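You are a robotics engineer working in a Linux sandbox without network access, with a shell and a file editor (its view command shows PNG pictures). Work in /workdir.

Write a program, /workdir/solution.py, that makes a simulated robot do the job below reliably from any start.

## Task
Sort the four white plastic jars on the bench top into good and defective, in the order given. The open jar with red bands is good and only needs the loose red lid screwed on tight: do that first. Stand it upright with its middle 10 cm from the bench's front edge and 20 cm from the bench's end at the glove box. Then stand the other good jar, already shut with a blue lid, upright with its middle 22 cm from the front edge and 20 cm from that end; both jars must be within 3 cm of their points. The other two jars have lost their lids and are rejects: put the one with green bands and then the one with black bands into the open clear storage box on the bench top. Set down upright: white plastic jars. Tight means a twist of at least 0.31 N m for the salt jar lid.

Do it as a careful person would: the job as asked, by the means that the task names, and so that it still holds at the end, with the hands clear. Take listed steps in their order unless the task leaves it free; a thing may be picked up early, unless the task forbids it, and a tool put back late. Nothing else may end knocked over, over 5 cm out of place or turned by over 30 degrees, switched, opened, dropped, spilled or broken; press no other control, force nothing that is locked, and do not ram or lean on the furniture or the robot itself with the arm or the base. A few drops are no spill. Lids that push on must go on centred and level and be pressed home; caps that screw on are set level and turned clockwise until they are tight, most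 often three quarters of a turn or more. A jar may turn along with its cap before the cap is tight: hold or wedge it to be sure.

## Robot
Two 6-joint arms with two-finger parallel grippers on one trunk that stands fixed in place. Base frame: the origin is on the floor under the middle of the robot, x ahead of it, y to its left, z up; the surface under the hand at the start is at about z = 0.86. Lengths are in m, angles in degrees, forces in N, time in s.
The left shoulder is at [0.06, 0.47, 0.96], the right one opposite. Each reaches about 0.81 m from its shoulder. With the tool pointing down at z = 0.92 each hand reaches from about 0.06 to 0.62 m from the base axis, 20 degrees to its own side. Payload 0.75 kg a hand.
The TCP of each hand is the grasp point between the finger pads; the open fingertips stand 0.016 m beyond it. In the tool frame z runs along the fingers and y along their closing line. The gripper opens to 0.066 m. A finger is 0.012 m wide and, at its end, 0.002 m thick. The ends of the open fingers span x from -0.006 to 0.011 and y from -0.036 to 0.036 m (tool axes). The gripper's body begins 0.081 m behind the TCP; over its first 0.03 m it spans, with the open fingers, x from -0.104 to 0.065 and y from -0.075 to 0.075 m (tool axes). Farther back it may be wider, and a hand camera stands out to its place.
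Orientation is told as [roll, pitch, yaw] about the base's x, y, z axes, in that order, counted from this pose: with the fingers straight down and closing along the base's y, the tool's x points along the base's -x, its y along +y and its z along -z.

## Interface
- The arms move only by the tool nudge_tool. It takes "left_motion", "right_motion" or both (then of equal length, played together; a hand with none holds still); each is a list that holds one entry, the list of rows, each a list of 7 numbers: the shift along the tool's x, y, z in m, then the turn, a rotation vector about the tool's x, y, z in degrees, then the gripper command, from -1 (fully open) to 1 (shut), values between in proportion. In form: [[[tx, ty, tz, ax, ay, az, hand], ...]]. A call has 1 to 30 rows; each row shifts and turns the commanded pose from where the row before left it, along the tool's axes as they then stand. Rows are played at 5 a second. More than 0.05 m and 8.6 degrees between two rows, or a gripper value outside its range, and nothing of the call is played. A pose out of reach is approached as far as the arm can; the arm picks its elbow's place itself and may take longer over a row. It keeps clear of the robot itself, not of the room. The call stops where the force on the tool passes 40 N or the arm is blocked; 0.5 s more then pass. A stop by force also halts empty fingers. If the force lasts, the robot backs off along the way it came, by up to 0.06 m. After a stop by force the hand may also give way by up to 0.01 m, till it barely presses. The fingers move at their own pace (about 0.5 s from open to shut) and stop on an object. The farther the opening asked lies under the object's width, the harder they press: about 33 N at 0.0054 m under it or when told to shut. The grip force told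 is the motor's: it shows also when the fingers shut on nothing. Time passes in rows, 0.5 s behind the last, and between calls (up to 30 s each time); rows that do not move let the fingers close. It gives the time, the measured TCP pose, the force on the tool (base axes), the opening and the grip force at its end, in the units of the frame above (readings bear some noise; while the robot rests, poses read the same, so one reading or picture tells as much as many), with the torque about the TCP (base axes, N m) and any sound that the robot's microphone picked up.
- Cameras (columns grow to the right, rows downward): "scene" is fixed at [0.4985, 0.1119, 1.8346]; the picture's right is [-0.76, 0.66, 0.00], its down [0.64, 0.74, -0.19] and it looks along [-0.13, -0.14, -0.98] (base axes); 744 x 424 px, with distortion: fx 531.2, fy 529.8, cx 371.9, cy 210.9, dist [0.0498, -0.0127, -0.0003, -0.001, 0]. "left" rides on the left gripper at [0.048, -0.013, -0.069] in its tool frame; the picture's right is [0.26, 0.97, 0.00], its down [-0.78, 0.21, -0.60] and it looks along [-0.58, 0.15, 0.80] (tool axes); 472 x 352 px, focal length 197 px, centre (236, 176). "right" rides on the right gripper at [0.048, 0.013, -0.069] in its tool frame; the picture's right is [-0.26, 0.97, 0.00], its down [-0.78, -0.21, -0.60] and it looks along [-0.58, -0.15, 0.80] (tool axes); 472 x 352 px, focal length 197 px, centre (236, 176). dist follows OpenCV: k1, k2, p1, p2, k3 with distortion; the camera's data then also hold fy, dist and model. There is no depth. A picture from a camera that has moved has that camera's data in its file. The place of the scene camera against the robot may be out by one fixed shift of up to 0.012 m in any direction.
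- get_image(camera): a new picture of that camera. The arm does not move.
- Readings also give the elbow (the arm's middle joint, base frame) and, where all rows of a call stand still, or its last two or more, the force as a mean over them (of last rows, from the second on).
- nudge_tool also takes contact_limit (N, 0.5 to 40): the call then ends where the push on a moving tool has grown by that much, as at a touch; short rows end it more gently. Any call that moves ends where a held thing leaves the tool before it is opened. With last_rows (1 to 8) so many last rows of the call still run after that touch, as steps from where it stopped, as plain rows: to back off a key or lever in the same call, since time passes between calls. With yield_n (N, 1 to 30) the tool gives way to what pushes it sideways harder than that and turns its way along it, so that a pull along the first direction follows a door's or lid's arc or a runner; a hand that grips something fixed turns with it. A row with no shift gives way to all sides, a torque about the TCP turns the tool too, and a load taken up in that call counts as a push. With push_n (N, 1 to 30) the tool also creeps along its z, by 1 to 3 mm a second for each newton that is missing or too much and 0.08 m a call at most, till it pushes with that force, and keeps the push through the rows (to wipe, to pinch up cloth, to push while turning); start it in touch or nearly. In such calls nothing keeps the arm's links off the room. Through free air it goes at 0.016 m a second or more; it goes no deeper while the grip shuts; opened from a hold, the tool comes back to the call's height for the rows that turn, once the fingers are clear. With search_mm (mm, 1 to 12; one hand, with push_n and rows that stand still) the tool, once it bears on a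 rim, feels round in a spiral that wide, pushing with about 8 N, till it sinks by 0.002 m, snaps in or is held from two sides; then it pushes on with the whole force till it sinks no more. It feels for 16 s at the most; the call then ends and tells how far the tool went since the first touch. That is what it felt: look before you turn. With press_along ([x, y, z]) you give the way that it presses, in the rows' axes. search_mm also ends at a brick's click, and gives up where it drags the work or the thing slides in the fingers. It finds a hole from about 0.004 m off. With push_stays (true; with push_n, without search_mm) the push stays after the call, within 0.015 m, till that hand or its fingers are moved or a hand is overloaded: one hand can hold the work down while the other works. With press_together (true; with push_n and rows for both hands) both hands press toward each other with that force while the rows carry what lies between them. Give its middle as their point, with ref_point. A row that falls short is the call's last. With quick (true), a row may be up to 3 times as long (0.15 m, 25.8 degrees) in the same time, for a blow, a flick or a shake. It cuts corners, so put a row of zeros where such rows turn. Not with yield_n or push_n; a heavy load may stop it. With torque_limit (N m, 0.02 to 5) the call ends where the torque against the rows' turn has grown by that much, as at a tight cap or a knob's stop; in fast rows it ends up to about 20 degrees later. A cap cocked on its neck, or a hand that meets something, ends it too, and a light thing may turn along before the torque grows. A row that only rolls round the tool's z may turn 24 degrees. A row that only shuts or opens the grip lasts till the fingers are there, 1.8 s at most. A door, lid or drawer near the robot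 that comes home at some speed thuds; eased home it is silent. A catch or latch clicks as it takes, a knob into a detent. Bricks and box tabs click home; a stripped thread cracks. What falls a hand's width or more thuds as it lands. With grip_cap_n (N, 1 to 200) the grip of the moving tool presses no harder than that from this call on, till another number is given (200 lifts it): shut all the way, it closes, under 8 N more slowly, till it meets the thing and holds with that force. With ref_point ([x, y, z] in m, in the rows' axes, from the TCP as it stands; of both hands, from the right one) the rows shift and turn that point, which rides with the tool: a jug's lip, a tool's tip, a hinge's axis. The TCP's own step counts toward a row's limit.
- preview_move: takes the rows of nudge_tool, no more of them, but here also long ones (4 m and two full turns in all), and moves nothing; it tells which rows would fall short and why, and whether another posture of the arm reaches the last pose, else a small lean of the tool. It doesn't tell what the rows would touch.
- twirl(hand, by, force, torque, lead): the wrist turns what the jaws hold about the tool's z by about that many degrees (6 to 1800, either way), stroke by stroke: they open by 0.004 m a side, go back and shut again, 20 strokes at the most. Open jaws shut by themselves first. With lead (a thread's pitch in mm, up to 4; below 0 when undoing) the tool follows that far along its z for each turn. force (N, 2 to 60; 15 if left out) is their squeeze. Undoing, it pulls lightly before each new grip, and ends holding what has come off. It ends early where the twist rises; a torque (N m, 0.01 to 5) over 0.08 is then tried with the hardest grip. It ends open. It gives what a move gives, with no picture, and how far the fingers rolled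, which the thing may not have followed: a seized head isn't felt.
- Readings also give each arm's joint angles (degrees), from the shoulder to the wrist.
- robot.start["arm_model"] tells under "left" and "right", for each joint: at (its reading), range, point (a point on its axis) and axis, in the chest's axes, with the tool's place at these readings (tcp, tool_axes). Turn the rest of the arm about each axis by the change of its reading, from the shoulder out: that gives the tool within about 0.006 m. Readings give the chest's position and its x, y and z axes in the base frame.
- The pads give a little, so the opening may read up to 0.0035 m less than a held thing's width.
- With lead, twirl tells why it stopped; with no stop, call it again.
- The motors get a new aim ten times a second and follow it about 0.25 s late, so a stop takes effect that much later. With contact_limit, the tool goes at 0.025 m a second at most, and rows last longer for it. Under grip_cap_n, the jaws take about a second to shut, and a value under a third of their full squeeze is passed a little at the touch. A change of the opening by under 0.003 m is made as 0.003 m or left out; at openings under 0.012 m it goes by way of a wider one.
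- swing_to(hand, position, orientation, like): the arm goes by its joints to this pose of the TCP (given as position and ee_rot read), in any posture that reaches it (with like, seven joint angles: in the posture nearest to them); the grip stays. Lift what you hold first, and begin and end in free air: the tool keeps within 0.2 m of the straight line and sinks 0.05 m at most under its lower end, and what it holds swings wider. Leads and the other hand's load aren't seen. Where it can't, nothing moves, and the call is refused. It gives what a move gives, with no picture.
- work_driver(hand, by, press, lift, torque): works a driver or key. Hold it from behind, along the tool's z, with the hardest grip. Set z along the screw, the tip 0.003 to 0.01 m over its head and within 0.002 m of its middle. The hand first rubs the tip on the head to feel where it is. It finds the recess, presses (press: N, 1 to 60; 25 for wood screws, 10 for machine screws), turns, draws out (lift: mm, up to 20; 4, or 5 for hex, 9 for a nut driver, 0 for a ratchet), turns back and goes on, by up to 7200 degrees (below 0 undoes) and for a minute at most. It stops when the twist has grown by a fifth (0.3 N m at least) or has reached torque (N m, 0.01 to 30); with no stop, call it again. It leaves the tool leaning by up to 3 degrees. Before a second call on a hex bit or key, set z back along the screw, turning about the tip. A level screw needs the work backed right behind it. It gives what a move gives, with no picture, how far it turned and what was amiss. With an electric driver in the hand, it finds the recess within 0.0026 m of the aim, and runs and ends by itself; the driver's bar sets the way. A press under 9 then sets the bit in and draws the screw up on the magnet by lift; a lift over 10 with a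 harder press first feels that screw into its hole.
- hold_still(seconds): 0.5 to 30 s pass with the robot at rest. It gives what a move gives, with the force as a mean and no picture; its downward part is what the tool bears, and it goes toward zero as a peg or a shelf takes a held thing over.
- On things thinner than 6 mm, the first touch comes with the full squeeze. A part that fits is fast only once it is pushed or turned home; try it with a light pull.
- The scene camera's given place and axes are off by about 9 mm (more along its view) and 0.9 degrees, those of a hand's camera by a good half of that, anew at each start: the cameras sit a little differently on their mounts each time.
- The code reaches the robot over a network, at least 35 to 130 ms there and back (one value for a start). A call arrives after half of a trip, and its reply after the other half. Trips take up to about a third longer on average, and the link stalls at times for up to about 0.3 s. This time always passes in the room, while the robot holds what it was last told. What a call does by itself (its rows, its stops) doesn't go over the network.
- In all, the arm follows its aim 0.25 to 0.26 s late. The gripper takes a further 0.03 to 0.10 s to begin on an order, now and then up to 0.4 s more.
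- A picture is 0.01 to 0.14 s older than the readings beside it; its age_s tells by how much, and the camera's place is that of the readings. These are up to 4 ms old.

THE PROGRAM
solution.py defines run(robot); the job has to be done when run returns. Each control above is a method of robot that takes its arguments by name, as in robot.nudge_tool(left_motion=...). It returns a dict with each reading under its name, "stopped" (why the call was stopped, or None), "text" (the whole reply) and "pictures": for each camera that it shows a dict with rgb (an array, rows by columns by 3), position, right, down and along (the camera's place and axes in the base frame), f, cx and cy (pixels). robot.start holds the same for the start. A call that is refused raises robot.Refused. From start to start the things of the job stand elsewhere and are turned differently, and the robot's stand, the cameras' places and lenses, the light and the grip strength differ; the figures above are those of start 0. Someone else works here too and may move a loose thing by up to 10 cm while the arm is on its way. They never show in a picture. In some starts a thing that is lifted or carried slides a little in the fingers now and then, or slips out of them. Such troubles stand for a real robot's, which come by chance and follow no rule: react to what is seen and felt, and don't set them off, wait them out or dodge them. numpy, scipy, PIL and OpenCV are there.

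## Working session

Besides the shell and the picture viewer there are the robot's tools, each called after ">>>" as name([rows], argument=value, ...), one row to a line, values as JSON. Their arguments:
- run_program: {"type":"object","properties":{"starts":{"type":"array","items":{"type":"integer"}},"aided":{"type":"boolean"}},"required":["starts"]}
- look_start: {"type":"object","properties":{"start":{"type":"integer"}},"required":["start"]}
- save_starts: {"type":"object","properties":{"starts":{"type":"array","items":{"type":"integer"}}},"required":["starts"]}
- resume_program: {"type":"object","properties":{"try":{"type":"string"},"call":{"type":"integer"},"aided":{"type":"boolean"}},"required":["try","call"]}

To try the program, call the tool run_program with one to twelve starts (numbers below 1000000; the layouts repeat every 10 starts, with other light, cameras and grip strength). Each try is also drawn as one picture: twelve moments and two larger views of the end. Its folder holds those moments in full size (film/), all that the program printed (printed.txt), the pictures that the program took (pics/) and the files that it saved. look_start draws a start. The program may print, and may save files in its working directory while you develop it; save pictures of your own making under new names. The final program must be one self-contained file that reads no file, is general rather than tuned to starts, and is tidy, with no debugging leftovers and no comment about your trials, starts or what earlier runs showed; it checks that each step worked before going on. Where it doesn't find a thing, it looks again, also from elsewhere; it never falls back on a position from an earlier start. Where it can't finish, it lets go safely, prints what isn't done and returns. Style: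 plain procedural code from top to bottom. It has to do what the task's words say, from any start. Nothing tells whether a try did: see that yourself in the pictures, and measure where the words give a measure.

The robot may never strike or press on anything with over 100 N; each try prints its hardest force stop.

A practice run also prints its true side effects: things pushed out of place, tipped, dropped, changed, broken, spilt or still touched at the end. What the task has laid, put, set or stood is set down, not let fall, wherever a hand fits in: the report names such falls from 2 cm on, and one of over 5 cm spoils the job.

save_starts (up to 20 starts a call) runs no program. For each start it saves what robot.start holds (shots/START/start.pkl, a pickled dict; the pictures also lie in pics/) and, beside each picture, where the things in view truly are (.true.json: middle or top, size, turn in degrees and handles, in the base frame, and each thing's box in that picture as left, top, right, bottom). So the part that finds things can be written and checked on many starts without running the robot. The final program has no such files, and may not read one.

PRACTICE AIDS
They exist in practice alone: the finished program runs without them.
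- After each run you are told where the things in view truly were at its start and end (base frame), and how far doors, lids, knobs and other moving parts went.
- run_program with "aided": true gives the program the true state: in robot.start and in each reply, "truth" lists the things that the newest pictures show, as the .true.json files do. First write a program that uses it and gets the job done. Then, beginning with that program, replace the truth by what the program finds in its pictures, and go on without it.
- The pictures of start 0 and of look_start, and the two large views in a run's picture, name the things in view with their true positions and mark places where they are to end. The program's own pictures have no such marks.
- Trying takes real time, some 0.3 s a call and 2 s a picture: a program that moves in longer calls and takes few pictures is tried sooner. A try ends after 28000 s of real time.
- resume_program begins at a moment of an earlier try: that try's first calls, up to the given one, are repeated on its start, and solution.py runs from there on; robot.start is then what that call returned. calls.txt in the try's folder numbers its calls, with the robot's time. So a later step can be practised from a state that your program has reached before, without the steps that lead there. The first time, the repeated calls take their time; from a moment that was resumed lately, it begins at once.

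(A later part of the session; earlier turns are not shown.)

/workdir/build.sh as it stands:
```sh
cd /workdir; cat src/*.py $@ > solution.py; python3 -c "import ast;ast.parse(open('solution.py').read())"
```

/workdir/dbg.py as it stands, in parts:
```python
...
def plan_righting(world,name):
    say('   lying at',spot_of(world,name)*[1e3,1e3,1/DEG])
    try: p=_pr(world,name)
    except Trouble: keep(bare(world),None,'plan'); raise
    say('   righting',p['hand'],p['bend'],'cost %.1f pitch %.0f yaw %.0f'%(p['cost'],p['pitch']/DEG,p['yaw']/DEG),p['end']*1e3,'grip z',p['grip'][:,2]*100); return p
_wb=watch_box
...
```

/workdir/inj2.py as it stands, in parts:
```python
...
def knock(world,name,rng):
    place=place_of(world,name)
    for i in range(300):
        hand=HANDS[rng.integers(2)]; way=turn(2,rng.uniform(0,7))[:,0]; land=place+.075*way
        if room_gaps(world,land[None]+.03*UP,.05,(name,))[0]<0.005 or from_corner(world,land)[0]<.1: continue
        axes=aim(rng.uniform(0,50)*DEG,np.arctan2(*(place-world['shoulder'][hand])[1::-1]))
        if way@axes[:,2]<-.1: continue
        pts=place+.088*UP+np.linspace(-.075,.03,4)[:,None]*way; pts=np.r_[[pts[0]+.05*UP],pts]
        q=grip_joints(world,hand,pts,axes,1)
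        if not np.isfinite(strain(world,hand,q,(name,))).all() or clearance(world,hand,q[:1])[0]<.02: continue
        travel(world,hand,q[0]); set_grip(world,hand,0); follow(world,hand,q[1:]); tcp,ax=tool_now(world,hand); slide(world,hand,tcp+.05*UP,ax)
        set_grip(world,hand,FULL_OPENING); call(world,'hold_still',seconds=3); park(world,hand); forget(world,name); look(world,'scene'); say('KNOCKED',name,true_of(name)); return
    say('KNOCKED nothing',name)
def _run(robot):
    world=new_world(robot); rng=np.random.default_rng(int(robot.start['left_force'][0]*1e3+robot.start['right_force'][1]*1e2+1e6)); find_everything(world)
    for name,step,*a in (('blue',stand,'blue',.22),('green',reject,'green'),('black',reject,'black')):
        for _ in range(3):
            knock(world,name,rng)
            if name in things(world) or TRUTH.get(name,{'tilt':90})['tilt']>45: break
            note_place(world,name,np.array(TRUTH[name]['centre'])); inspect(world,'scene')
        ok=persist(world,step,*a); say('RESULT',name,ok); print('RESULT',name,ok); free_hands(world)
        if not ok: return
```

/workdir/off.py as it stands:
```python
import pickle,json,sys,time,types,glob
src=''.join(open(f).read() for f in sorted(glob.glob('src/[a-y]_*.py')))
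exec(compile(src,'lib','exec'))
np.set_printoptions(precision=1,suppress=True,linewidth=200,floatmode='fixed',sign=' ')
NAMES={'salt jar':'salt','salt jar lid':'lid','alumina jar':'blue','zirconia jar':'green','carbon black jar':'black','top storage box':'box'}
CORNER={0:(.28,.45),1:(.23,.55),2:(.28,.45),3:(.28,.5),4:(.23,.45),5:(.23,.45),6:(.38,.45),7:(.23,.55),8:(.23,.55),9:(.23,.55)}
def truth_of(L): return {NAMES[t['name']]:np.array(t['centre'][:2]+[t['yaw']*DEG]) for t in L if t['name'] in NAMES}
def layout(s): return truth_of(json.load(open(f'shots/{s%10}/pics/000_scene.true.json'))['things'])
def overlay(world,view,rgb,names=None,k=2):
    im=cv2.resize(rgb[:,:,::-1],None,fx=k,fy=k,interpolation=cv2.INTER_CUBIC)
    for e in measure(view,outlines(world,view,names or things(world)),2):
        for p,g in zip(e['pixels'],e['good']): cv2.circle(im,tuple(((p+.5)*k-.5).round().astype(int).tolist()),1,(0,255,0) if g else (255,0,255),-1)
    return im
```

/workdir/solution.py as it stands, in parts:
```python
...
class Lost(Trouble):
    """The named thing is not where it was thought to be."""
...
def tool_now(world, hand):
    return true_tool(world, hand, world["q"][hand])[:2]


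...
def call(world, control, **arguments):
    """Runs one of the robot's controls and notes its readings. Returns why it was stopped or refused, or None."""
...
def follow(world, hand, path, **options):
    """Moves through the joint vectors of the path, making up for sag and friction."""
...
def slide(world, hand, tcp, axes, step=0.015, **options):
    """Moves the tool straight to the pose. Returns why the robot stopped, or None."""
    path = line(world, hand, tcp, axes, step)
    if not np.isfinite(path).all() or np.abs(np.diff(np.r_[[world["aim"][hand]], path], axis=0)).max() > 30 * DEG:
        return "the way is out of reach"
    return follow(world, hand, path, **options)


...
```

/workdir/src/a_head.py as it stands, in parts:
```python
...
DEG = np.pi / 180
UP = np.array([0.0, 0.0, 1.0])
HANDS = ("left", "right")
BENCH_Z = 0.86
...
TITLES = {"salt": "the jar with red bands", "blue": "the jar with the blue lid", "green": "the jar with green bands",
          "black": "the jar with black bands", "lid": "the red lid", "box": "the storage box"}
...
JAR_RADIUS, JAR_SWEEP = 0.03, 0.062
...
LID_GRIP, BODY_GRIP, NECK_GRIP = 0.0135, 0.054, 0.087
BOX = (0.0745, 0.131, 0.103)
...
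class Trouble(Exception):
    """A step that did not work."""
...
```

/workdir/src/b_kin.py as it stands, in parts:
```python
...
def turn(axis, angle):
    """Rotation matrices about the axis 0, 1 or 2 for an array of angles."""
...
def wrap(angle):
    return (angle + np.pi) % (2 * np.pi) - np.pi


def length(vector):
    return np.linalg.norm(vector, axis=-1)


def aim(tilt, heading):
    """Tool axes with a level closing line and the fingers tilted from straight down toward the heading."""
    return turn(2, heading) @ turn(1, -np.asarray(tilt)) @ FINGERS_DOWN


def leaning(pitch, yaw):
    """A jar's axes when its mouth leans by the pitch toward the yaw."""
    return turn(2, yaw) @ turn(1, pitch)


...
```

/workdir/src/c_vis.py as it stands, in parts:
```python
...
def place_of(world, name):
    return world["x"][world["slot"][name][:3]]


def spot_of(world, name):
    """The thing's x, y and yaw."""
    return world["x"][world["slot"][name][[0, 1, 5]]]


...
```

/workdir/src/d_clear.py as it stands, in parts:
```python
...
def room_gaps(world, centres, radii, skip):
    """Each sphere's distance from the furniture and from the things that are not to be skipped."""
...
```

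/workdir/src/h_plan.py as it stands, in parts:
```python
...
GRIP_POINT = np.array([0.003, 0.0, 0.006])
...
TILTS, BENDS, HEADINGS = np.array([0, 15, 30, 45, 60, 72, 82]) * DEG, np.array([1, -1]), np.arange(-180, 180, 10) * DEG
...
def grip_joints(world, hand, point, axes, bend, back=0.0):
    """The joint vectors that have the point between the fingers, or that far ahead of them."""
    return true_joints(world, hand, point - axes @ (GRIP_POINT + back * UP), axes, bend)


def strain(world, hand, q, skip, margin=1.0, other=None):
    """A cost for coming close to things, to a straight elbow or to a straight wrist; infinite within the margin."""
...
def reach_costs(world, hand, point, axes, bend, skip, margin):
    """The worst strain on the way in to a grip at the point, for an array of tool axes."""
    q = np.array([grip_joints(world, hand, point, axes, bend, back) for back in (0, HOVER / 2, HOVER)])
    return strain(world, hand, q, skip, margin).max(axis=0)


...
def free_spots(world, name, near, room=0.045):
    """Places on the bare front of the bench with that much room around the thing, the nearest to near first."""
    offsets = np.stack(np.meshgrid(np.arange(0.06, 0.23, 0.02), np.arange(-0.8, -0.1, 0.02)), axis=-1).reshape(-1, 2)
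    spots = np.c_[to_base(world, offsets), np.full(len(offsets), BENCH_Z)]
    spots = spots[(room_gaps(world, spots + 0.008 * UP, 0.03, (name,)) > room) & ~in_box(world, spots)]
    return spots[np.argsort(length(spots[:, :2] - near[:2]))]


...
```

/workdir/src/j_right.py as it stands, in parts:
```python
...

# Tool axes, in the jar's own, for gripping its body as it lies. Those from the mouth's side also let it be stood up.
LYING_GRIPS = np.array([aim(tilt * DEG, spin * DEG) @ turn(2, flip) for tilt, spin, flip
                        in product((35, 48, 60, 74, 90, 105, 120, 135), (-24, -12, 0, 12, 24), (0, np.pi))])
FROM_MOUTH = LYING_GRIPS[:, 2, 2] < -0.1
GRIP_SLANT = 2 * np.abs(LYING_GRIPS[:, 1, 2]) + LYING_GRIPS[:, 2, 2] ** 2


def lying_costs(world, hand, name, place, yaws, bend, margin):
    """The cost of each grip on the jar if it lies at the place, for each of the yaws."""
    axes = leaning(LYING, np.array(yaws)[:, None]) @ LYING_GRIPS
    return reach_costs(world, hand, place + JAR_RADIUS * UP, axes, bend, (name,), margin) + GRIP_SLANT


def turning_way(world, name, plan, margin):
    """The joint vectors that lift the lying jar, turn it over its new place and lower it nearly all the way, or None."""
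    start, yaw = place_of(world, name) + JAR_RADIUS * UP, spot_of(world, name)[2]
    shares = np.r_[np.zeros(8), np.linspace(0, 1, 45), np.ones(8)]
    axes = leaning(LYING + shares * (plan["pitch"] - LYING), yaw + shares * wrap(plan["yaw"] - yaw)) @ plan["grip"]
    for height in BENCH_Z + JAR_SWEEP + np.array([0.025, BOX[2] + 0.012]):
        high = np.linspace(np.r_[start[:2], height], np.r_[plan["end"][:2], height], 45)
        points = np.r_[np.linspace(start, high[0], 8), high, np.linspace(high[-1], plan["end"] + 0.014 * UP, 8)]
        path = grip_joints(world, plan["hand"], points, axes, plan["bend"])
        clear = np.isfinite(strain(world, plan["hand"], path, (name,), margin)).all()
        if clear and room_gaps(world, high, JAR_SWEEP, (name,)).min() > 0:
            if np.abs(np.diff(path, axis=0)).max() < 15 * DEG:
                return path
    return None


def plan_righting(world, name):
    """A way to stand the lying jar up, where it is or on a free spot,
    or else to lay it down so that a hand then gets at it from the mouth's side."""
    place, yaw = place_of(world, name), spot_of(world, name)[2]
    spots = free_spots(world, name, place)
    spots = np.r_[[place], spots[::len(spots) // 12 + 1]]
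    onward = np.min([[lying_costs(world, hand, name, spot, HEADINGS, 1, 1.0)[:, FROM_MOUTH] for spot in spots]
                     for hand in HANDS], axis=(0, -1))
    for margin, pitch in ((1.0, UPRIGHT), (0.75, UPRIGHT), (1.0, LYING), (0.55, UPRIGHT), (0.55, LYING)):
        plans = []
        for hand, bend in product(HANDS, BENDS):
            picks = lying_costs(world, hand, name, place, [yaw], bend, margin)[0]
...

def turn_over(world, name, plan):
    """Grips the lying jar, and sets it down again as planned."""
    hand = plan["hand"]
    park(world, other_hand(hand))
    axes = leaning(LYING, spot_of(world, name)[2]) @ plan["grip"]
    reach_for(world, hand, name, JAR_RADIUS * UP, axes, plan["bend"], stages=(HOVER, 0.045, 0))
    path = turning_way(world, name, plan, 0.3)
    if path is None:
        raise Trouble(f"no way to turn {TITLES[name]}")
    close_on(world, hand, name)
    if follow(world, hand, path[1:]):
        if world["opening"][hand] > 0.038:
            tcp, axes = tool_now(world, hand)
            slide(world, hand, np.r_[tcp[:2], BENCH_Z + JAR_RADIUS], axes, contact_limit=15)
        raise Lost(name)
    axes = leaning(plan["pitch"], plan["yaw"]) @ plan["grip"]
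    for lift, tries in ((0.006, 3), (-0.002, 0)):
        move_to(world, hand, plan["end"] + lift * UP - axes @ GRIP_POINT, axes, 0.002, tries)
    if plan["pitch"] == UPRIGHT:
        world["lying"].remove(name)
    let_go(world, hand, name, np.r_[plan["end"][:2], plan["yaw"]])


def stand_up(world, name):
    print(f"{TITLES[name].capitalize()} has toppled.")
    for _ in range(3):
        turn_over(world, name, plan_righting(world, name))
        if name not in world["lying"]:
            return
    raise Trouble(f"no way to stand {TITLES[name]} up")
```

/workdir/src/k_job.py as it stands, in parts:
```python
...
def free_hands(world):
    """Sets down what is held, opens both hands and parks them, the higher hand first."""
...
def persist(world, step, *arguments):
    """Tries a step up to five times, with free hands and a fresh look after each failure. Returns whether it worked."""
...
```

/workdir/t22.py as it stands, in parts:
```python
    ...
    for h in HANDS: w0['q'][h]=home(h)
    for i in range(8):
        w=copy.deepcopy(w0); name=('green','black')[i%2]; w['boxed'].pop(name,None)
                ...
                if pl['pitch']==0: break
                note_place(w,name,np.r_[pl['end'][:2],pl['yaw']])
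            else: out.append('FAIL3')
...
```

```bash
cd /workdir; python3 - <<'EOF'
s=open('src/j_right.py').read()
a=s.index('# Tool axes, in the jar'); b=s.index('def turn_over')
s=s[:a]+'''# Tool axes, in the jar's own, for gripping its body as it lies. Those from the mouth's side also let it be stood up.
BODY_GRIPS = np.array([aim(tilt * DEG, spin * DEG) @ turn(2, flip) for tilt, spin, flip
                       in product((35, 48, 60, 74, 90, 105, 120, 135), (-24, -12, 0, 12, 24), (0, np.pi))])
MOUTH_GRIPS = BODY_GRIPS[BODY_GRIPS[:, 2, 2] < -0.1]


def body_point(place, pitch):
    return place + (BODY_GRIP if pitch == UPRIGHT else JAR_RADIUS) * UP


def body_costs(world, hand, name, place, pitch, yaws, grips, bend, margin):
    """The cost of each of the grips on the jar's body if it rests at the place, for each of the yaws."""
    axes = leaning(pitch, np.array(yaws)[:, None]) @ grips
    return reach_costs(world, hand, body_point(place, pitch), axes, bend, (name,), margin) + np.abs(axes[..., 2, 1])


def turning_way(world, name, plan, margin):
    """The joint vectors that lift the lying jar, turn it on its way, and lower it nearly to its new place, or None."""
    start, end = body_point(place_of(world, name), LYING), body_point(plan["spot"], plan["pitch"]) + 0.014 * UP
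    shares, yaw = np.r_[np.zeros(8), np.linspace(0, 1, 45), np.ones(8)], spot_of(world, name)[2]
    axes = leaning(LYING + shares * (plan["pitch"] - LYING), yaw + shares * wrap(plan["yaw"] - yaw)) @ plan["grip"]
    for height in BENCH_Z + JAR_SWEEP + np.array([0.025, BOX[2] + 0.012]):
        high = np.linspace(np.r_[start[:2], height], np.r_[end[:2], height], 45)
        points = np.r_[np.linspace(start, high[0], 8), high, np.linspace(high[-1], end, 8)]
        path = grip_joints(world, plan["hand"], points, axes, plan["bend"])
        if np.abs(np.diff(path, axis=0)).max() < 15 * DEG and room_gaps(world, high, JAR_SWEEP, (name,)).min() > 0:
            if np.isfinite(strain(world, plan["hand"], path, (name,), margin)).all():
                return path
    return None


def plan_righting(world, name):
    """A way to stand the lying jar up, where it is or on a free spot,
    or else to lay it down so that it can then be stood up."""
    place, yaw = place_of(world, name), spot_of(world, name)[2]
    spots = free_spots(world, name, place)
    spots = np.r_[[place], spots[::len(spots) // 12 + 1]]
    onward = np.min([[sum(body_costs(world, hand, name, spot, pitch, HEADINGS, MOUTH_GRIPS, 1, 1.0)
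                          for pitch in (LYING, UPRIGHT)) for spot in spots] for hand in HANDS], axis=(0, -1))
    for margin, pitch in ((1.0, UPRIGHT), (0.75, UPRIGHT), (1.0, LYING), (0.55, UPRIGHT), (0.55, LYING)):
        plans, grips = [], MOUTH_GRIPS if pitch == UPRIGHT else BODY_GRIPS
        for hand, bend in product(HANDS, BENDS):
            picks = body_costs(world, hand, name, place, LYING, [yaw], grips, bend, margin)[0]
            best = np.argsort(picks)[:min(12, np.isfinite(picks).sum())]
            for spot, later in zip(spots, onward) if len(best) else ():
                costs = picks[best] + body_costs(world, hand, name, spot, pitch, HEADINGS, grips[best], bend, margin)
                costs += 0.3 * np.abs(wrap(HEADINGS - yaw))[:, None] + 2 * length(spot - place)
                costs += later[:, None] if pitch == LYING else 0
                plans += [{"cost": costs[y, k], "hand": hand, "bend": bend, "grip": grips[best[k]], "spot": spot,
                           "pitch": pitch, "yaw": HEADINGS[y]} for y, k in np.argwhere(np.isfinite(costs))]
        for plan in sorted(plans, key=lambda plan: plan["cost"])[:1200:3]:
            if turning_way(world, name, plan, margin) is not None:
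                return plan
    raise Trouble(f"no hand gets at {TITLES[name]} where it lies")


'''+s[b:]
s=s.replace('''plan["end"] + lift * UP - axes @ GRIP_POINT, axes, 0.002, tries)''','''tcp + lift * UP, axes, 0.002, tries)''')
s=s.replace('''    for lift, tries in ((0.006''','''    tcp = body_point(plan["spot"], plan["pitch"]) - axes @ GRIP_POINT
    for lift, tries in ((0.006''')
s=s.replace('plan["end"][:2]','plan["spot"][:2]')
open('src/j_right.py','w').write(s)
EOF
sed -i "s/pl\['end'\]/pl['spot']/" t22.py; sed -i "s/p\['end'\]/p['spot']/" dbg.py; sed -i 's/for i in range(8)/for i in range(6)/' t22.py
export OMP_NUM_THREADS=1 OPENBLAS_NUM_THREADS=1; (timeout 560 python3 -u t22.py 0 > tmp/c0.txt 2>&1 &  timeout 560 python3 -u t22.py 1 > tmp/c1.txt 2>&1; wait); cat tmp/c0.txt tmp/c1.txt | cut -c1-100
```

```text
510 green [ 641.5 -160.2] yaw 16 d 0.66 ['FAIL'] 5.5s
513 green [603.6 -31.6] yaw -49 d 0.70 ['FAIL'] 5.3s
515 green [ 514.1 -116.2] yaw -21 d 0.58 ['FAIL'] 7.4s
515 green [685.2 -49.0] yaw 79 d 0.75 ['FAIL'] 6.6s
515 green [695.8 -10.6] yaw -56 d 0.78 ['FAIL'] 6.7s
516 green [ 673.8 -124.7] yaw 140 d 0.70 ['FAIL'] 3.6s
516 green [ 606.6 -180.4] yaw 115 d 0.62 ['FAIL'] 4.3s
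516 green [ 627.5 -289.5] yaw 125 d 0.60 ['FAIL'] 3.8s
517 green [575.7 -13.3] yaw -81 d 0.69 ['FAIL'] 6.8s
517 green [ 708.8   99.2] yaw -43 d 0.75 ['FAIL'] 6.1s
Counter({(1, False): 28, (1, True): 10, (2, False): 10})
510 green [693.3 -21.4] yaw -128 d 0.78 ['FAIL'] 5.2s
510 green [702.0 -37.9] yaw 91 d 0.77 ['FAIL'] 5.7s
510 green [518.7 -60.6] yaw -132 d 0.61 ['FAIL'] 6.3s
515 green [642.0 -33.9] yaw -87 d 0.73 ['FAIL'] 5.9s
516 green [ 791.6 -184.6] yaw 68 d 0.79 ['FAIL'] 3.5s
516 green [ 725.7 -142.9] yaw 2 d 0.74 ['FAIL'] 3.4s
516 green [ 734.6 -111.4] yaw 167 d 0.76 ['FAIL'] 3.5s
517 green [609.6 -12.9] yaw -112 d 0.71 ['FAIL'] 6.3s
517 green [ 660.4   89.7] yaw 45 d 0.71 ['FAIL'] 6.6s
517 green [ 640.5   85.6] yaw 93 d 0.70 ['FAIL'] 5.8s
Counter({(1, False): 25, (2, False): 13, (1, True): 10})
```

```bash
cd /workdir; python3 - <<'EOF'
s=open('inj2.py').read()
s=s.replace("np.linspace(-.075,.03,4)","np.linspace(-.07,.04,11)").replace("place+.088*UP","place+.091*UP")
s=s.replace("""    for name,step,*a in (('blue',stand,'blue',.22),('green',reject,'green'),('black',reject,'black')):
        for _ in range(3):""","""    persist(world,cap); free_hands(world)
    for name,step,*a in (('salt',stand,'salt',.1),('blue',stand,'blue',.22),('green',reject,'green'),('black',reject,'black')):
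        for _ in range(0 if name=='blue' else 4):""")
s=s.replace("        axes=aim(rng","        if min(length(land[:2]-world['shoulder'][h][:2]) for h in HANDS)>.67: continue\n        axes=aim(rng")
open('inj2.py','w').write(s)
EOF
bash build.sh dbg.py inj2.py; awk 'length>120' src/*.py; cp -r src tmp/src_v043
```

```text
(no output)
```

>>> run_program(starts=[530,532,534,539], aided=true)

```text
start 530: the program ran to its end; ended at 573 s after 492 calls; force stops 0; side effects: none; picture: runs/043_start530/film.png
truly, at the start (base frame, m): salt jar middle [0.401, 0.108, 0.906], turned 127.0 degrees; front strip of the bench top [0.42, -0.6, 0.86], turned -90.0 degrees; alumina jar middle [0.581, 0.082, 0.906], turned -171.0 degrees; zirconia jar middle [0.599, -0.058, 0.906], turned -111.0 degrees; top storage box middle [0.454, -0.302, 0.911], turned 176.0 degrees; carbon black jar middle [0.427, -0.072, 0.906], turned 33.0 degrees; salt jar lid middle [0.375, 0.01, 0.868], turned -90.0 degrees; alumina jar lid middle [0.581, 0.082, 0.948], turned -171.0 degrees; airlock door clamp middle [0.693, 0.095, 1.1], turned to -0.0 degrees (shut 0.0, open 90.0); teaspoon middle [0.59, -0.47, 0.867], turned -86.0 degrees; argon refill valve middle [0.683, 0.247, 1.025], turned to -0.0 degrees (shut 0.0, open 90.0); sponge middle [0.645, 0.19, 0.876]
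truly, at the end (base frame, m): salt jar middle [0.382, 0.246, 0.906], turned 113.0 degrees; front strip of the bench top [0.42, -0.6, 0.86], turned -90.0 degrees; alumina jar middle [0.503, 0.248, 0.906], turned -123.0 degrees; zirconia jar middle [0.473, -0.258, 0.91], turned -152.0 degrees; top storage box middle [0.454, -0.302, 0.911], turned 176.0 degrees; carbon black jar middle [0.453, -0.346, 0.91], turned -30.0 degrees; salt jar lid middle [0.382, 0.246, 0.949], turned -4.0 degrees; alumina jar lid middle [0.503, 0.248, 0.948], turned -123.0 degrees
truly, parts that move: airlock door clamp turns from 0 (shut) to 90 (open) degrees: -0 at the start, -0 to -0 on the way, -0 at the end; argon refill valve turns from 0 (shut) to 90 (open) degrees: -0 at the start, -0 to -0 on the way, -0 at the end; box lamp button slides from 0 (shut) to 2 (open) mm: -0 at the start, -0 to -0 on the way, -0 at the end; vacuum valve turns from 0 (shut) to 90 (open) degrees: -0 at the start, -0 to -0 on the way, -0 at the end; airlock door turns from 0 (shut) to 100 (open) degrees: 0 at the start, 0 to 0 on the way, 0 at the end; vacuum pump button slides from 0 (shut) to 2 (open) mm: -0 at the start, -0 to -0 on the way, -0 at the end; balance tare button slides from 0 (shut) to 2 (open) mm: -0 at the start, -0 to -0 on the way, -0 at the end; balance left door slides from 0 (shut) to 150 (open) mm: 0 at the start, 0 to 0 on the way, 0 at the end
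RESULT salt True
RESULT blue True
RESULT green True
RESULT black True

start 532: the program ran to its end; ended at 699 s after 597 calls; force stops 0; side effects: none; picture: runs/043_start532/film.png
truly, at the start (base frame, m): salt jar middle [0.38, 0.015, 0.906], turned -90.0 degrees; front strip of the bench top [0.42, -0.6, 0.86], turned -90.0 degrees; alumina jar middle [0.552, -0.022, 0.906], turned 55.0 degrees; zirconia jar middle [0.538, -0.147, 0.906], turned -94.0 degrees; top storage box middle [0.412, -0.4, 0.911], turned 9.0 degrees; carbon black jar middle [0.396, -0.16, 0.906], turned 6.0 degrees; salt jar lid middle [0.34, -0.065, 0.868], turned -90.0 degrees; alumina jar lid middle [0.552, -0.022, 0.948], turned 55.0 degrees; airlock door clamp middle [0.693, 0.095, 1.1], turned to -0.0 degrees (shut 0.0, open 90.0); sponge middle [0.61, 0.115, 0.876]
truly, at the end (base frame, m): salt jar middle [0.388, 0.246, 0.906], turned -71.0 degrees; front strip of the bench top [0.42, -0.6, 0.86], turned -90.0 degrees; alumina jar middle [0.504, 0.247, 0.906], turned 56.0 degrees; zirconia jar middle [0.423, -0.354, 0.91], turned -48.0 degrees; top storage box middle [0.412, -0.4, 0.911], turned 9.0 degrees; carbon black jar middle [0.441, -0.471, 0.91], turned -57.0 degrees; salt jar lid middle [0.388, 0.246, 0.949], turned 90.0 degrees; alumina jar lid middle [0.504, 0.247, 0.948], turned 56.0 degrees
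truly, parts that move: airlock door clamp turns from 0 (shut) to 90 (open) degrees: -0 at the start, -0 to -0 on the way, -0 at the end; argon refill valve turns from 0 (shut) to 90 (open) degrees: -0 at the start, -0 to -0 on the way, -0 at the end; box lamp button slides from 0 (shut) to 2 (open) mm: -0 at the start, -0 to -0 on the way, -0 at the end; vacuum valve turns from 0 (shut) to 90 (open) degrees: -0 at the start, -0 to -0 on the way, -0 at the end; airlock door turns from 0 (shut) to 100 (open) degrees: 0 at the start, 0 to 0 on the way, 0 at the end; vacuum pump button slides from 0 (shut) to 2 (open) mm: -0 at the start, -0 to -0 on the way, -0 at the end; balance tare button slides from 0 (shut) to 2 (open) mm: -0 at the start, -0 to -0 on the way, -0 at the end; balance left door slides from 0 (shut) to 150 (open) mm: 0 at the start, 0 to 0 on the way, 0 at the end
RESULT salt True
RESULT blue True
RESULT green True
RESULT black True

start 534: the program ran to its end; ended at 871 s after 692 calls; force stops 0; side effects: none; picture: runs/043_start534/film.png
truly, at the start (base frame, m): salt jar middle [0.348, 0.051, 0.906], turned -4.0 degrees; front strip of the bench top [0.37, -0.6, 0.86], turned -90.0 degrees; alumina jar middle [0.513, 0.028, 0.906], turned -12.0 degrees; zirconia jar middle [0.498, -0.108, 0.906], turned -78.0 degrees; top storage box middle [0.333, -0.363, 0.911], turned -144.0 degrees; carbon black jar middle [0.35, -0.146, 0.906], turned -90.0 degrees; salt jar lid middle [0.29, -0.046, 0.868], turned -90.0 degrees; alumina jar lid middle [0.513, 0.028, 0.948], turned -12.0 degrees; airlock door clamp middle [0.643, 0.095, 1.1], turned to -0.0 degrees (shut 0.0, open 90.0); sponge middle [0.56, 0.134, 0.876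]; argon refill valve middle [0.633, 0.247, 1.025], turned to -0.0 degrees (shut 0.0, open 90.0); marker pen middle [0.55, 0.294, 0.869], turned -82.0 degrees
truly, at the end (base frame, m): salt jar middle [0.33, 0.248, 0.906], turned -9.0 degrees; front strip of the bench top [0.37, -0.6, 0.86], turned -90.0 degrees; alumina jar middle [0.451, 0.248, 0.906], turned 38.0 degrees; zirconia jar middle [0.318, -0.317, 0.91], turned -174.0 degrees; top storage box middle [0.333, -0.363, 0.911], turned -144.0 degrees; carbon black jar middle [0.349, -0.408, 0.91], turned -88.0 degrees; salt jar lid middle [0.33, 0.248, 0.949], turned -85.0 degrees; alumina jar lid middle [0.451, 0.248, 0.948], turned 38.0 degrees
truly, parts that move: airlock door clamp turns from 0 (shut) to 90 (open) degrees: -0 at the start, -0 to -0 on the way, -0 at the end; argon refill valve turns from 0 (shut) to 90 (open) degrees: -0 at the start, -0 to -0 on the way, -0 at the end; box lamp button slides from 0 (shut) to 2 (open) mm: -0 at the start, -0 to -0 on the way, -0 at the end; vacuum valve turns from 0 (shut) to 90 (open) degrees: -0 at the start, -0 to -0 on the way, -0 at the end; vacuum pump button slides from 0 (shut) to 2 (open) mm: -0 at the start, -0 to -0 on the way, -0 at the end; airlock door turns from 0 (shut) to 100 (open) degrees: 0 at the start, 0 to 0 on the way, 0 at the end; balance tare button slides from 0 (shut) to 2 (open) mm: -0 at the start, -0 to -0 on the way, -0 at the end
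RESULT salt True
RESULT blue True
The jar with green bands has toppled.
Lost sight of the jar with green bands.
The jar with green bands has toppled.
RESULT green True
RESULT black True

start 539: the program ran to its end; ended at 482 s after 358 calls; force stops 0; side effects: none; picture: runs/043_start539/film.png
truly, at the start (base frame, m): salt jar middle [0.344, 0.125, 0.906], turned 82.0 degrees; front strip of the bench top [0.37, -0.5, 0.86], turned -90.0 degrees; alumina jar middle [0.522, 0.091, 0.906], turned -101.0 degrees; zirconia jar middle [0.519, -0.036, 0.906], turned 43.0 degrees; top storage box middle [0.367, -0.199, 0.911], turned -80.0 degrees; carbon black jar middle [0.35, -0.029, 0.906], turned -8.0 degrees; salt jar lid middle [0.29, 0.044, 0.868], turned -90.0 degrees; alumina jar lid middle [0.522, 0.091, 0.948], turned -101.0 degrees; airlock door clamp middle [0.643, 0.195, 1.1], turned to -0.0 degrees (shut 0.0, open 90.0); sponge middle [0.56, 0.224, 0.876]; teaspoon middle [0.54, -0.37, 0.867], turned -86.0 degrees; argon refill valve middle [0.633, 0.347, 1.025], turned to -0.0 degrees (shut 0.0, open 90.0); marker pen middle [0.55, 0.384, 0.869], turned -82.0 degrees; balance tare button middle [0.652, -0.4, 0.917], slid to -0.0 (shut 0.0, open 0.002)
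truly, at the end (base frame, m): salt jar middle [0.331, 0.348, 0.906], turned 99.0 degrees; front strip of the bench top [0.37, -0.5, 0.86], turned -90.0 degrees; alumina jar middle [0.45, 0.35, 0.906], turned -82.0 degrees; zirconia jar middle [0.589, -0.088, 0.89], turned 54.0 degrees; top storage box middle [0.367, -0.199, 0.911], turned -80.0 degrees; carbon black jar middle [0.35, -0.029, 0.906], turned -8.0 degrees; salt jar lid middle [0.331, 0.348, 0.949], turned 26.0 degrees; alumina jar lid middle [0.45, 0.35, 0.948], turned -82.0 degrees
truly, parts that move: airlock door clamp turns from 0 (shut) to 90 (open) degrees: -0 at the start, -0 to -0 on the way, -0 at the end; argon refill valve turns from 0 (shut) to 90 (open) degrees: -0 at the start, -0 to -0 on the way, -0 at the end; balance tare button slides from 0 (shut) to 2 (open) mm: -0 at the start, -0 to -0 on the way, -0 at the end; box lamp button slides from 0 (shut) to 2 (open) mm: -0 at the start, -0 to -0 on the way, -0 at the end; vacuum valve turns from 0 (shut) to 90 (open) degrees: -0 at the start, -0 to -0 on the way, -0 at the end; vacuum pump button slides from 0 (shut) to 2 (open) mm: -0 at the start, -0 to -0 on the way, -0 at the end; airlock door turns from 0 (shut) to 100 (open) degrees: 0 at the start, 0 to 0 on the way, 0 at the end
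RESULT salt True
RESULT blue True
The jar with green bands has toppled.
Trouble: no hand gets at the jar with green bands where it lies.
The jar with green bands has toppled.
Trouble: no hand gets at the jar with green bands where it lies.
The jar with green bands has toppled.
Trouble: no hand gets at the jar with green bands where it lies.
The jar with green bands has toppled.
Trouble: no hand gets at the jar with green bands where it lies.
The jar with green bands has toppled.
Trouble: no hand gets at the jar with green bands where it lies.
RESULT green False
```

```bash
cd /workdir; grep -n "KNOCKED" runs/043_start53[024]/dbg.txt | cut -c1-110 | head -20; awk '/> stand_up/{f=1} f{print} /RESULT green/{exit}' runs/043_start534/dbg.txt | grep -v "^  v0.*left  {'s\|settle" | cut -c1-190 | head -50
```

```text
runs/043_start530/dbg.txt:76:KNOCKED salt TRUE [ 461.0  145.0  906.0] yaw 131 tilt 0.0
runs/043_start530/dbg.txt:79:KNOCKED salt TRUE [ 509.0  194.0  906.0] yaw 119 tilt 0.0
runs/043_start530/dbg.txt:82:KNOCKED salt TRUE [ 555.0  246.0  906.0] yaw 129 tilt 0.0
runs/043_start530/dbg.txt:85:KNOCKED salt TRUE [ 563.0  176.0  906.0] yaw 113 tilt 0.0
runs/043_start530/dbg.txt:158:KNOCKED nothing green
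runs/043_start530/dbg.txt:221:KNOCKED black TRUE [ 481.0 -110.0  906.0] yaw 35 tilt 0.0
runs/043_start530/dbg.txt:224:KNOCKED black TRUE [ 550.0 -120.0  906.0] yaw 25 tilt 0.0
runs/043_start530/dbg.txt:227:KNOCKED black TRUE [ 616.0 -139.0  906.0] yaw 12 tilt 0.0
runs/043_start530/dbg.txt:230:KNOCKED black TRUE [ 651.0 -193.0  906.0] yaw 30 tilt 0.0
runs/043_start532/dbg.txt:133:KNOCKED salt TRUE [ 384.0    1.0  906.0] yaw -89 tilt 0.0
runs/043_start532/dbg.txt:135:KNOCKED salt TRUE [388.0 -12.0 906.0] yaw -95 tilt 0.0
runs/043_start532/dbg.txt:137:KNOCKED salt TRUE [ 452.0   17.0  906.0] yaw -97 tilt 0.0
runs/043_start532/dbg.txt:139:KNOCKED salt TRUE [426.0 -47.0 906.0] yaw -101 tilt 0.0
runs/043_start532/dbg.txt:231:KNOCKED green TRUE [577.0 -89.0 906.0] yaw -85 tilt 0.0
runs/043_start532/dbg.txt:233:KNOCKED green TRUE [ 621.0 -144.0  906.0] yaw -82 tilt 0.0
runs/043_start532/dbg.txt:235:KNOCKED green TRUE [ 663.0 -199.0  906.0] yaw -88 tilt 0.0
runs/043_start532/dbg.txt:237:KNOCKED nothing green
runs/043_start532/dbg.txt:270:KNOCKED black TRUE [ 458.0 -128.0  906.0] yaw 24 tilt 0.0
runs/043_start532/dbg.txt:272:KNOCKED black TRUE [ 527.0 -118.0  906.0] yaw 17 tilt 0.0
runs/043_start532/dbg.txt:274:KNOCKED black TRUE [ 595.0 -121.0  906.0] yaw -13 tilt 0.0
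> stand_up 488.2s ['green']
   lying at [594.4 -94.5  24.3]
   righting right 1 cost 1.9 pitch 90 yaw 20 [ 352.0   64.0  860.0] grip z [ 70.7   0.0  70.7]
> turn_over 488.2s ['green']
  v113 520.0s right  {'green': 0.99}
   wanted green True [594.3 -95.7 860.0] change [-0.0 -1.3  0.0] [-0.0  0.0] TRUE [582.0 -92.0 890.0] yaw -65 tilt 90.0
  v114 523.1s right  {'green': 0.98}
   wanted green True [594.4 -95.6 860.0] change [ 0.0  0.2 -0.0] [ 0.0 -0.0] TRUE [582.0 -92.0 890.0] yaw -65 tilt 90.0
STOP 533.4s stopped in row 10 (right hand): the held thing left the tool; the comm r [587.1 -95.5 952.9] q3 70 q6 26 F [-7.6 -6.5 -0.5] T [-39.0  26.0 -16.0] o 47.2 g 0
!! turn_over Lost('green') 537.1s  r [588.1 -95.7 886.2] q3 74 q6 32 F [ 5.0  3.7  5.6] T [-27.0  32.0 -23.0] o 0.0 g 4
!! stand_up Lost('green') 537.1s  r [588.1 -95.7 886.2] q3 74 q6 32 F [ 5.0  3.7  5.6] T [-27.0  32.0 -23.0] o 0.0 g 4
> free_hands 537.1s []
> back_off 537.1s ['right']
> survey 543.9s []
  v115 545.0s scene  {'salt': 0.97, 'blue': 0.94, 'black': 0.5, 'box': 0.95}
  v116 548.8s left  {'salt': 0.98, 'blue': 1.0, 'green': 0.45, 'black': 0.88, 'box': 1.0}
  v117 551.5s left  {'salt': 0.92, 'blue': 0.93, 'box': 0.92}
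  v118 555.5s left  {'salt': 0.99, 'green': 0.24, 'black': 1.0}
  v119 559.6s left  {'salt': 0.93, 'blue': 1.0, 'green': 0.26}
  v120 563.8s left  {'salt': 0.97, 'blue': 0.96, 'green': 0.28}
  v121 569.4s right  {'black': 0.89, 'box': 0.75}
  v122 572.0s right  {'green': 0.4, 'black': 1.0, 'box': 0.96}
  v123 575.7s right  {'black': 1.0, 'box': 0.95}
   locate green set() 0.57 [ 555.0  139.5]
  v124 577.1s right  {}
  v125 577.1s right  {'green': 0.29}
  v126 577.1s right  {}
  v127 577.1s left  {'green': 0.34}
  v128 577.1s left  {'green': 0.26}
  v129 577.1s left  {'green': 0.24}
  v130 577.1s left  {}
  v131 577.1s left  {'green': 0.45}
  v132 577.1s scene  {}
   locate green set() 0.48 [564.0 -12.0]
  v133 577.1s right  {'green': 0.36}
  v134 577.1s right  {'green': 0.5}
  v135 577.1s right  {}
  v136 577.1s left  {}
  v137 577.1s left  {'green': 0.41}
  v138 577.1s left  {'green': 0.27}
  v139 577.1s left  {'green': 0.21}
  v140 577.1s left  {'green': 0.28}
  v141 577.1s scene  {}
   locate green set() 0.45 [ 639.0  272.0]
  v142 577.1s right  {}
  v143 577.1s right  {'green': 0.32}
  v144 577.1s right  {}
  v145 577.1s left  {}
  v146 577.1s left  {'green': 0.08}
  v147 577.1s left  {'green': 0.17}
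```

```bash
cd /workdir; python3 - <<'EOF'
def sub(f,a,b,n=1):
    s=open('src/'+f).read(); assert s.count(a)==n,(f,a,s.count(a)); open('src/'+f,'w').write(s.replace(a,b))
sub('j_right.py','''    if follow(world, hand, path[1:]):
        if world["opening"][hand] > 0.038:
            tcp, axes = tool_now(world, hand)
            slide(world, hand, np.r_[tcp[:2], BENCH_Z + JAR_RADIUS], axes, contact_limit=15)
        raise Lost(name)
''','''    if follow(world, hand, path[1:]):
        call(world, "hold_still", seconds=1.0)
        if world["opening"][hand] > 0.038:
            tcp, axes = tool_now(world, hand)
            slide(world, hand, np.r_[tcp[:2], BENCH_Z + JAR_RADIUS], axes, contact_limit=15)
        raise Lost(name)
''')
sub('j_right.py','''    """Grips the lying jar, and sets it down again as planned."""''','''    """Grips the lying jar and sets it down again as planned. If the hand is stopped, it lowers what it still holds."""''')
sub('j_right.py','''    print(f"{TITLES[name].capitalize()} has toppled.")''','''    print(f"{TITLES[name].capitalize()} lies on its side.")''')
EOF
sed -n '/^def turn_over/,$p' src/j_right.py; bash build.sh; awk 'length>120' solution.py; wc -l solution.py; python3 -m pyflakes solution.py 2>&1 | head; grep -n "open(\|pickle\|truth\|debug\|start [0-9]" solution.py; md5sum solution.py; rm -rf tmp/src_v044; cp -r src tmp/src_v044; cat chk.py
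```

```text
def turn_over(world, name, plan):
    """Grips the lying jar and sets it down again as planned. If the hand is stopped, it lowers what it still holds."""
    hand = plan["hand"]
    park(world, other_hand(hand))
    axes = leaning(LYING, spot_of(world, name)[2]) @ plan["grip"]
    reach_for(world, hand, name, JAR_RADIUS * UP, axes, plan["bend"], stages=(HOVER, 0.045, 0))
    path = turning_way(world, name, plan, 0.3)
    if path is None:
        raise Trouble(f"no way to turn {TITLES[name]}")
    close_on(world, hand, name)
    if follow(world, hand, path[1:]):
        call(world, "hold_still", seconds=1.0)
        if world["opening"][hand] > 0.038:
            tcp, axes = tool_now(world, hand)
            slide(world, hand, np.r_[tcp[:2], BENCH_Z + JAR_RADIUS], axes, contact_limit=15)
        raise Lost(name)
    axes = leaning(plan["pitch"], plan["yaw"]) @ plan["grip"]
    tcp = body_point(plan["spot"], plan["pitch"]) - axes @ GRIP_POINT
    for lift, tries in ((0.006, 3), (-0.002, 0)):
        move_to(world, hand, tcp + lift * UP, axes, 0.002, tries)
    if plan["pitch"] == UPRIGHT:
        world["lying"].remove(name)
    let_go(world, hand, name, np.r_[plan["spot"][:2], plan["yaw"]])


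def stand_up(world, name):
    print(f"{TITLES[name].capitalize()} lies on its side.")
    for _ in range(3):
        turn_over(world, name, plan_righting(world, name))
        if name not in world["lying"]:
            return
    raise Trouble(f"no way to stand {TITLES[name]} up")


1833 solution.py
python3.13: No module named pyflakes
8912dc302b060a570b45cf325ab88722  solution.py
import sys,glob,re
# chk.py RUN : compact digest of the debug logs
for d in sorted(glob.glob(f'runs/{sys.argv[1]}_start*')):
    t=open(d+'/dbg.txt').read()
    print(d[5:], 'pecks',t.count('sink lid False'),'level',re.findall(r'LEVEL (\w)\w+ (\S+)',t),'picks',t.count('> pick_up'),'surveys',t.count('> survey'),'boxlooks',t.count('> look_into'),'unseen',len(re.findall(r'wanted \w+ False',t)),re.findall(r'screwed \d+',t),'Tz',re.findall(r'roll 1 .*Tz (\S+)',t)[-1:],'snd',re.findall(r'SOUND(.*)',t))
    for l in t.split('\n'):
        if l.startswith('!!'): print('     ',l[:110])
```

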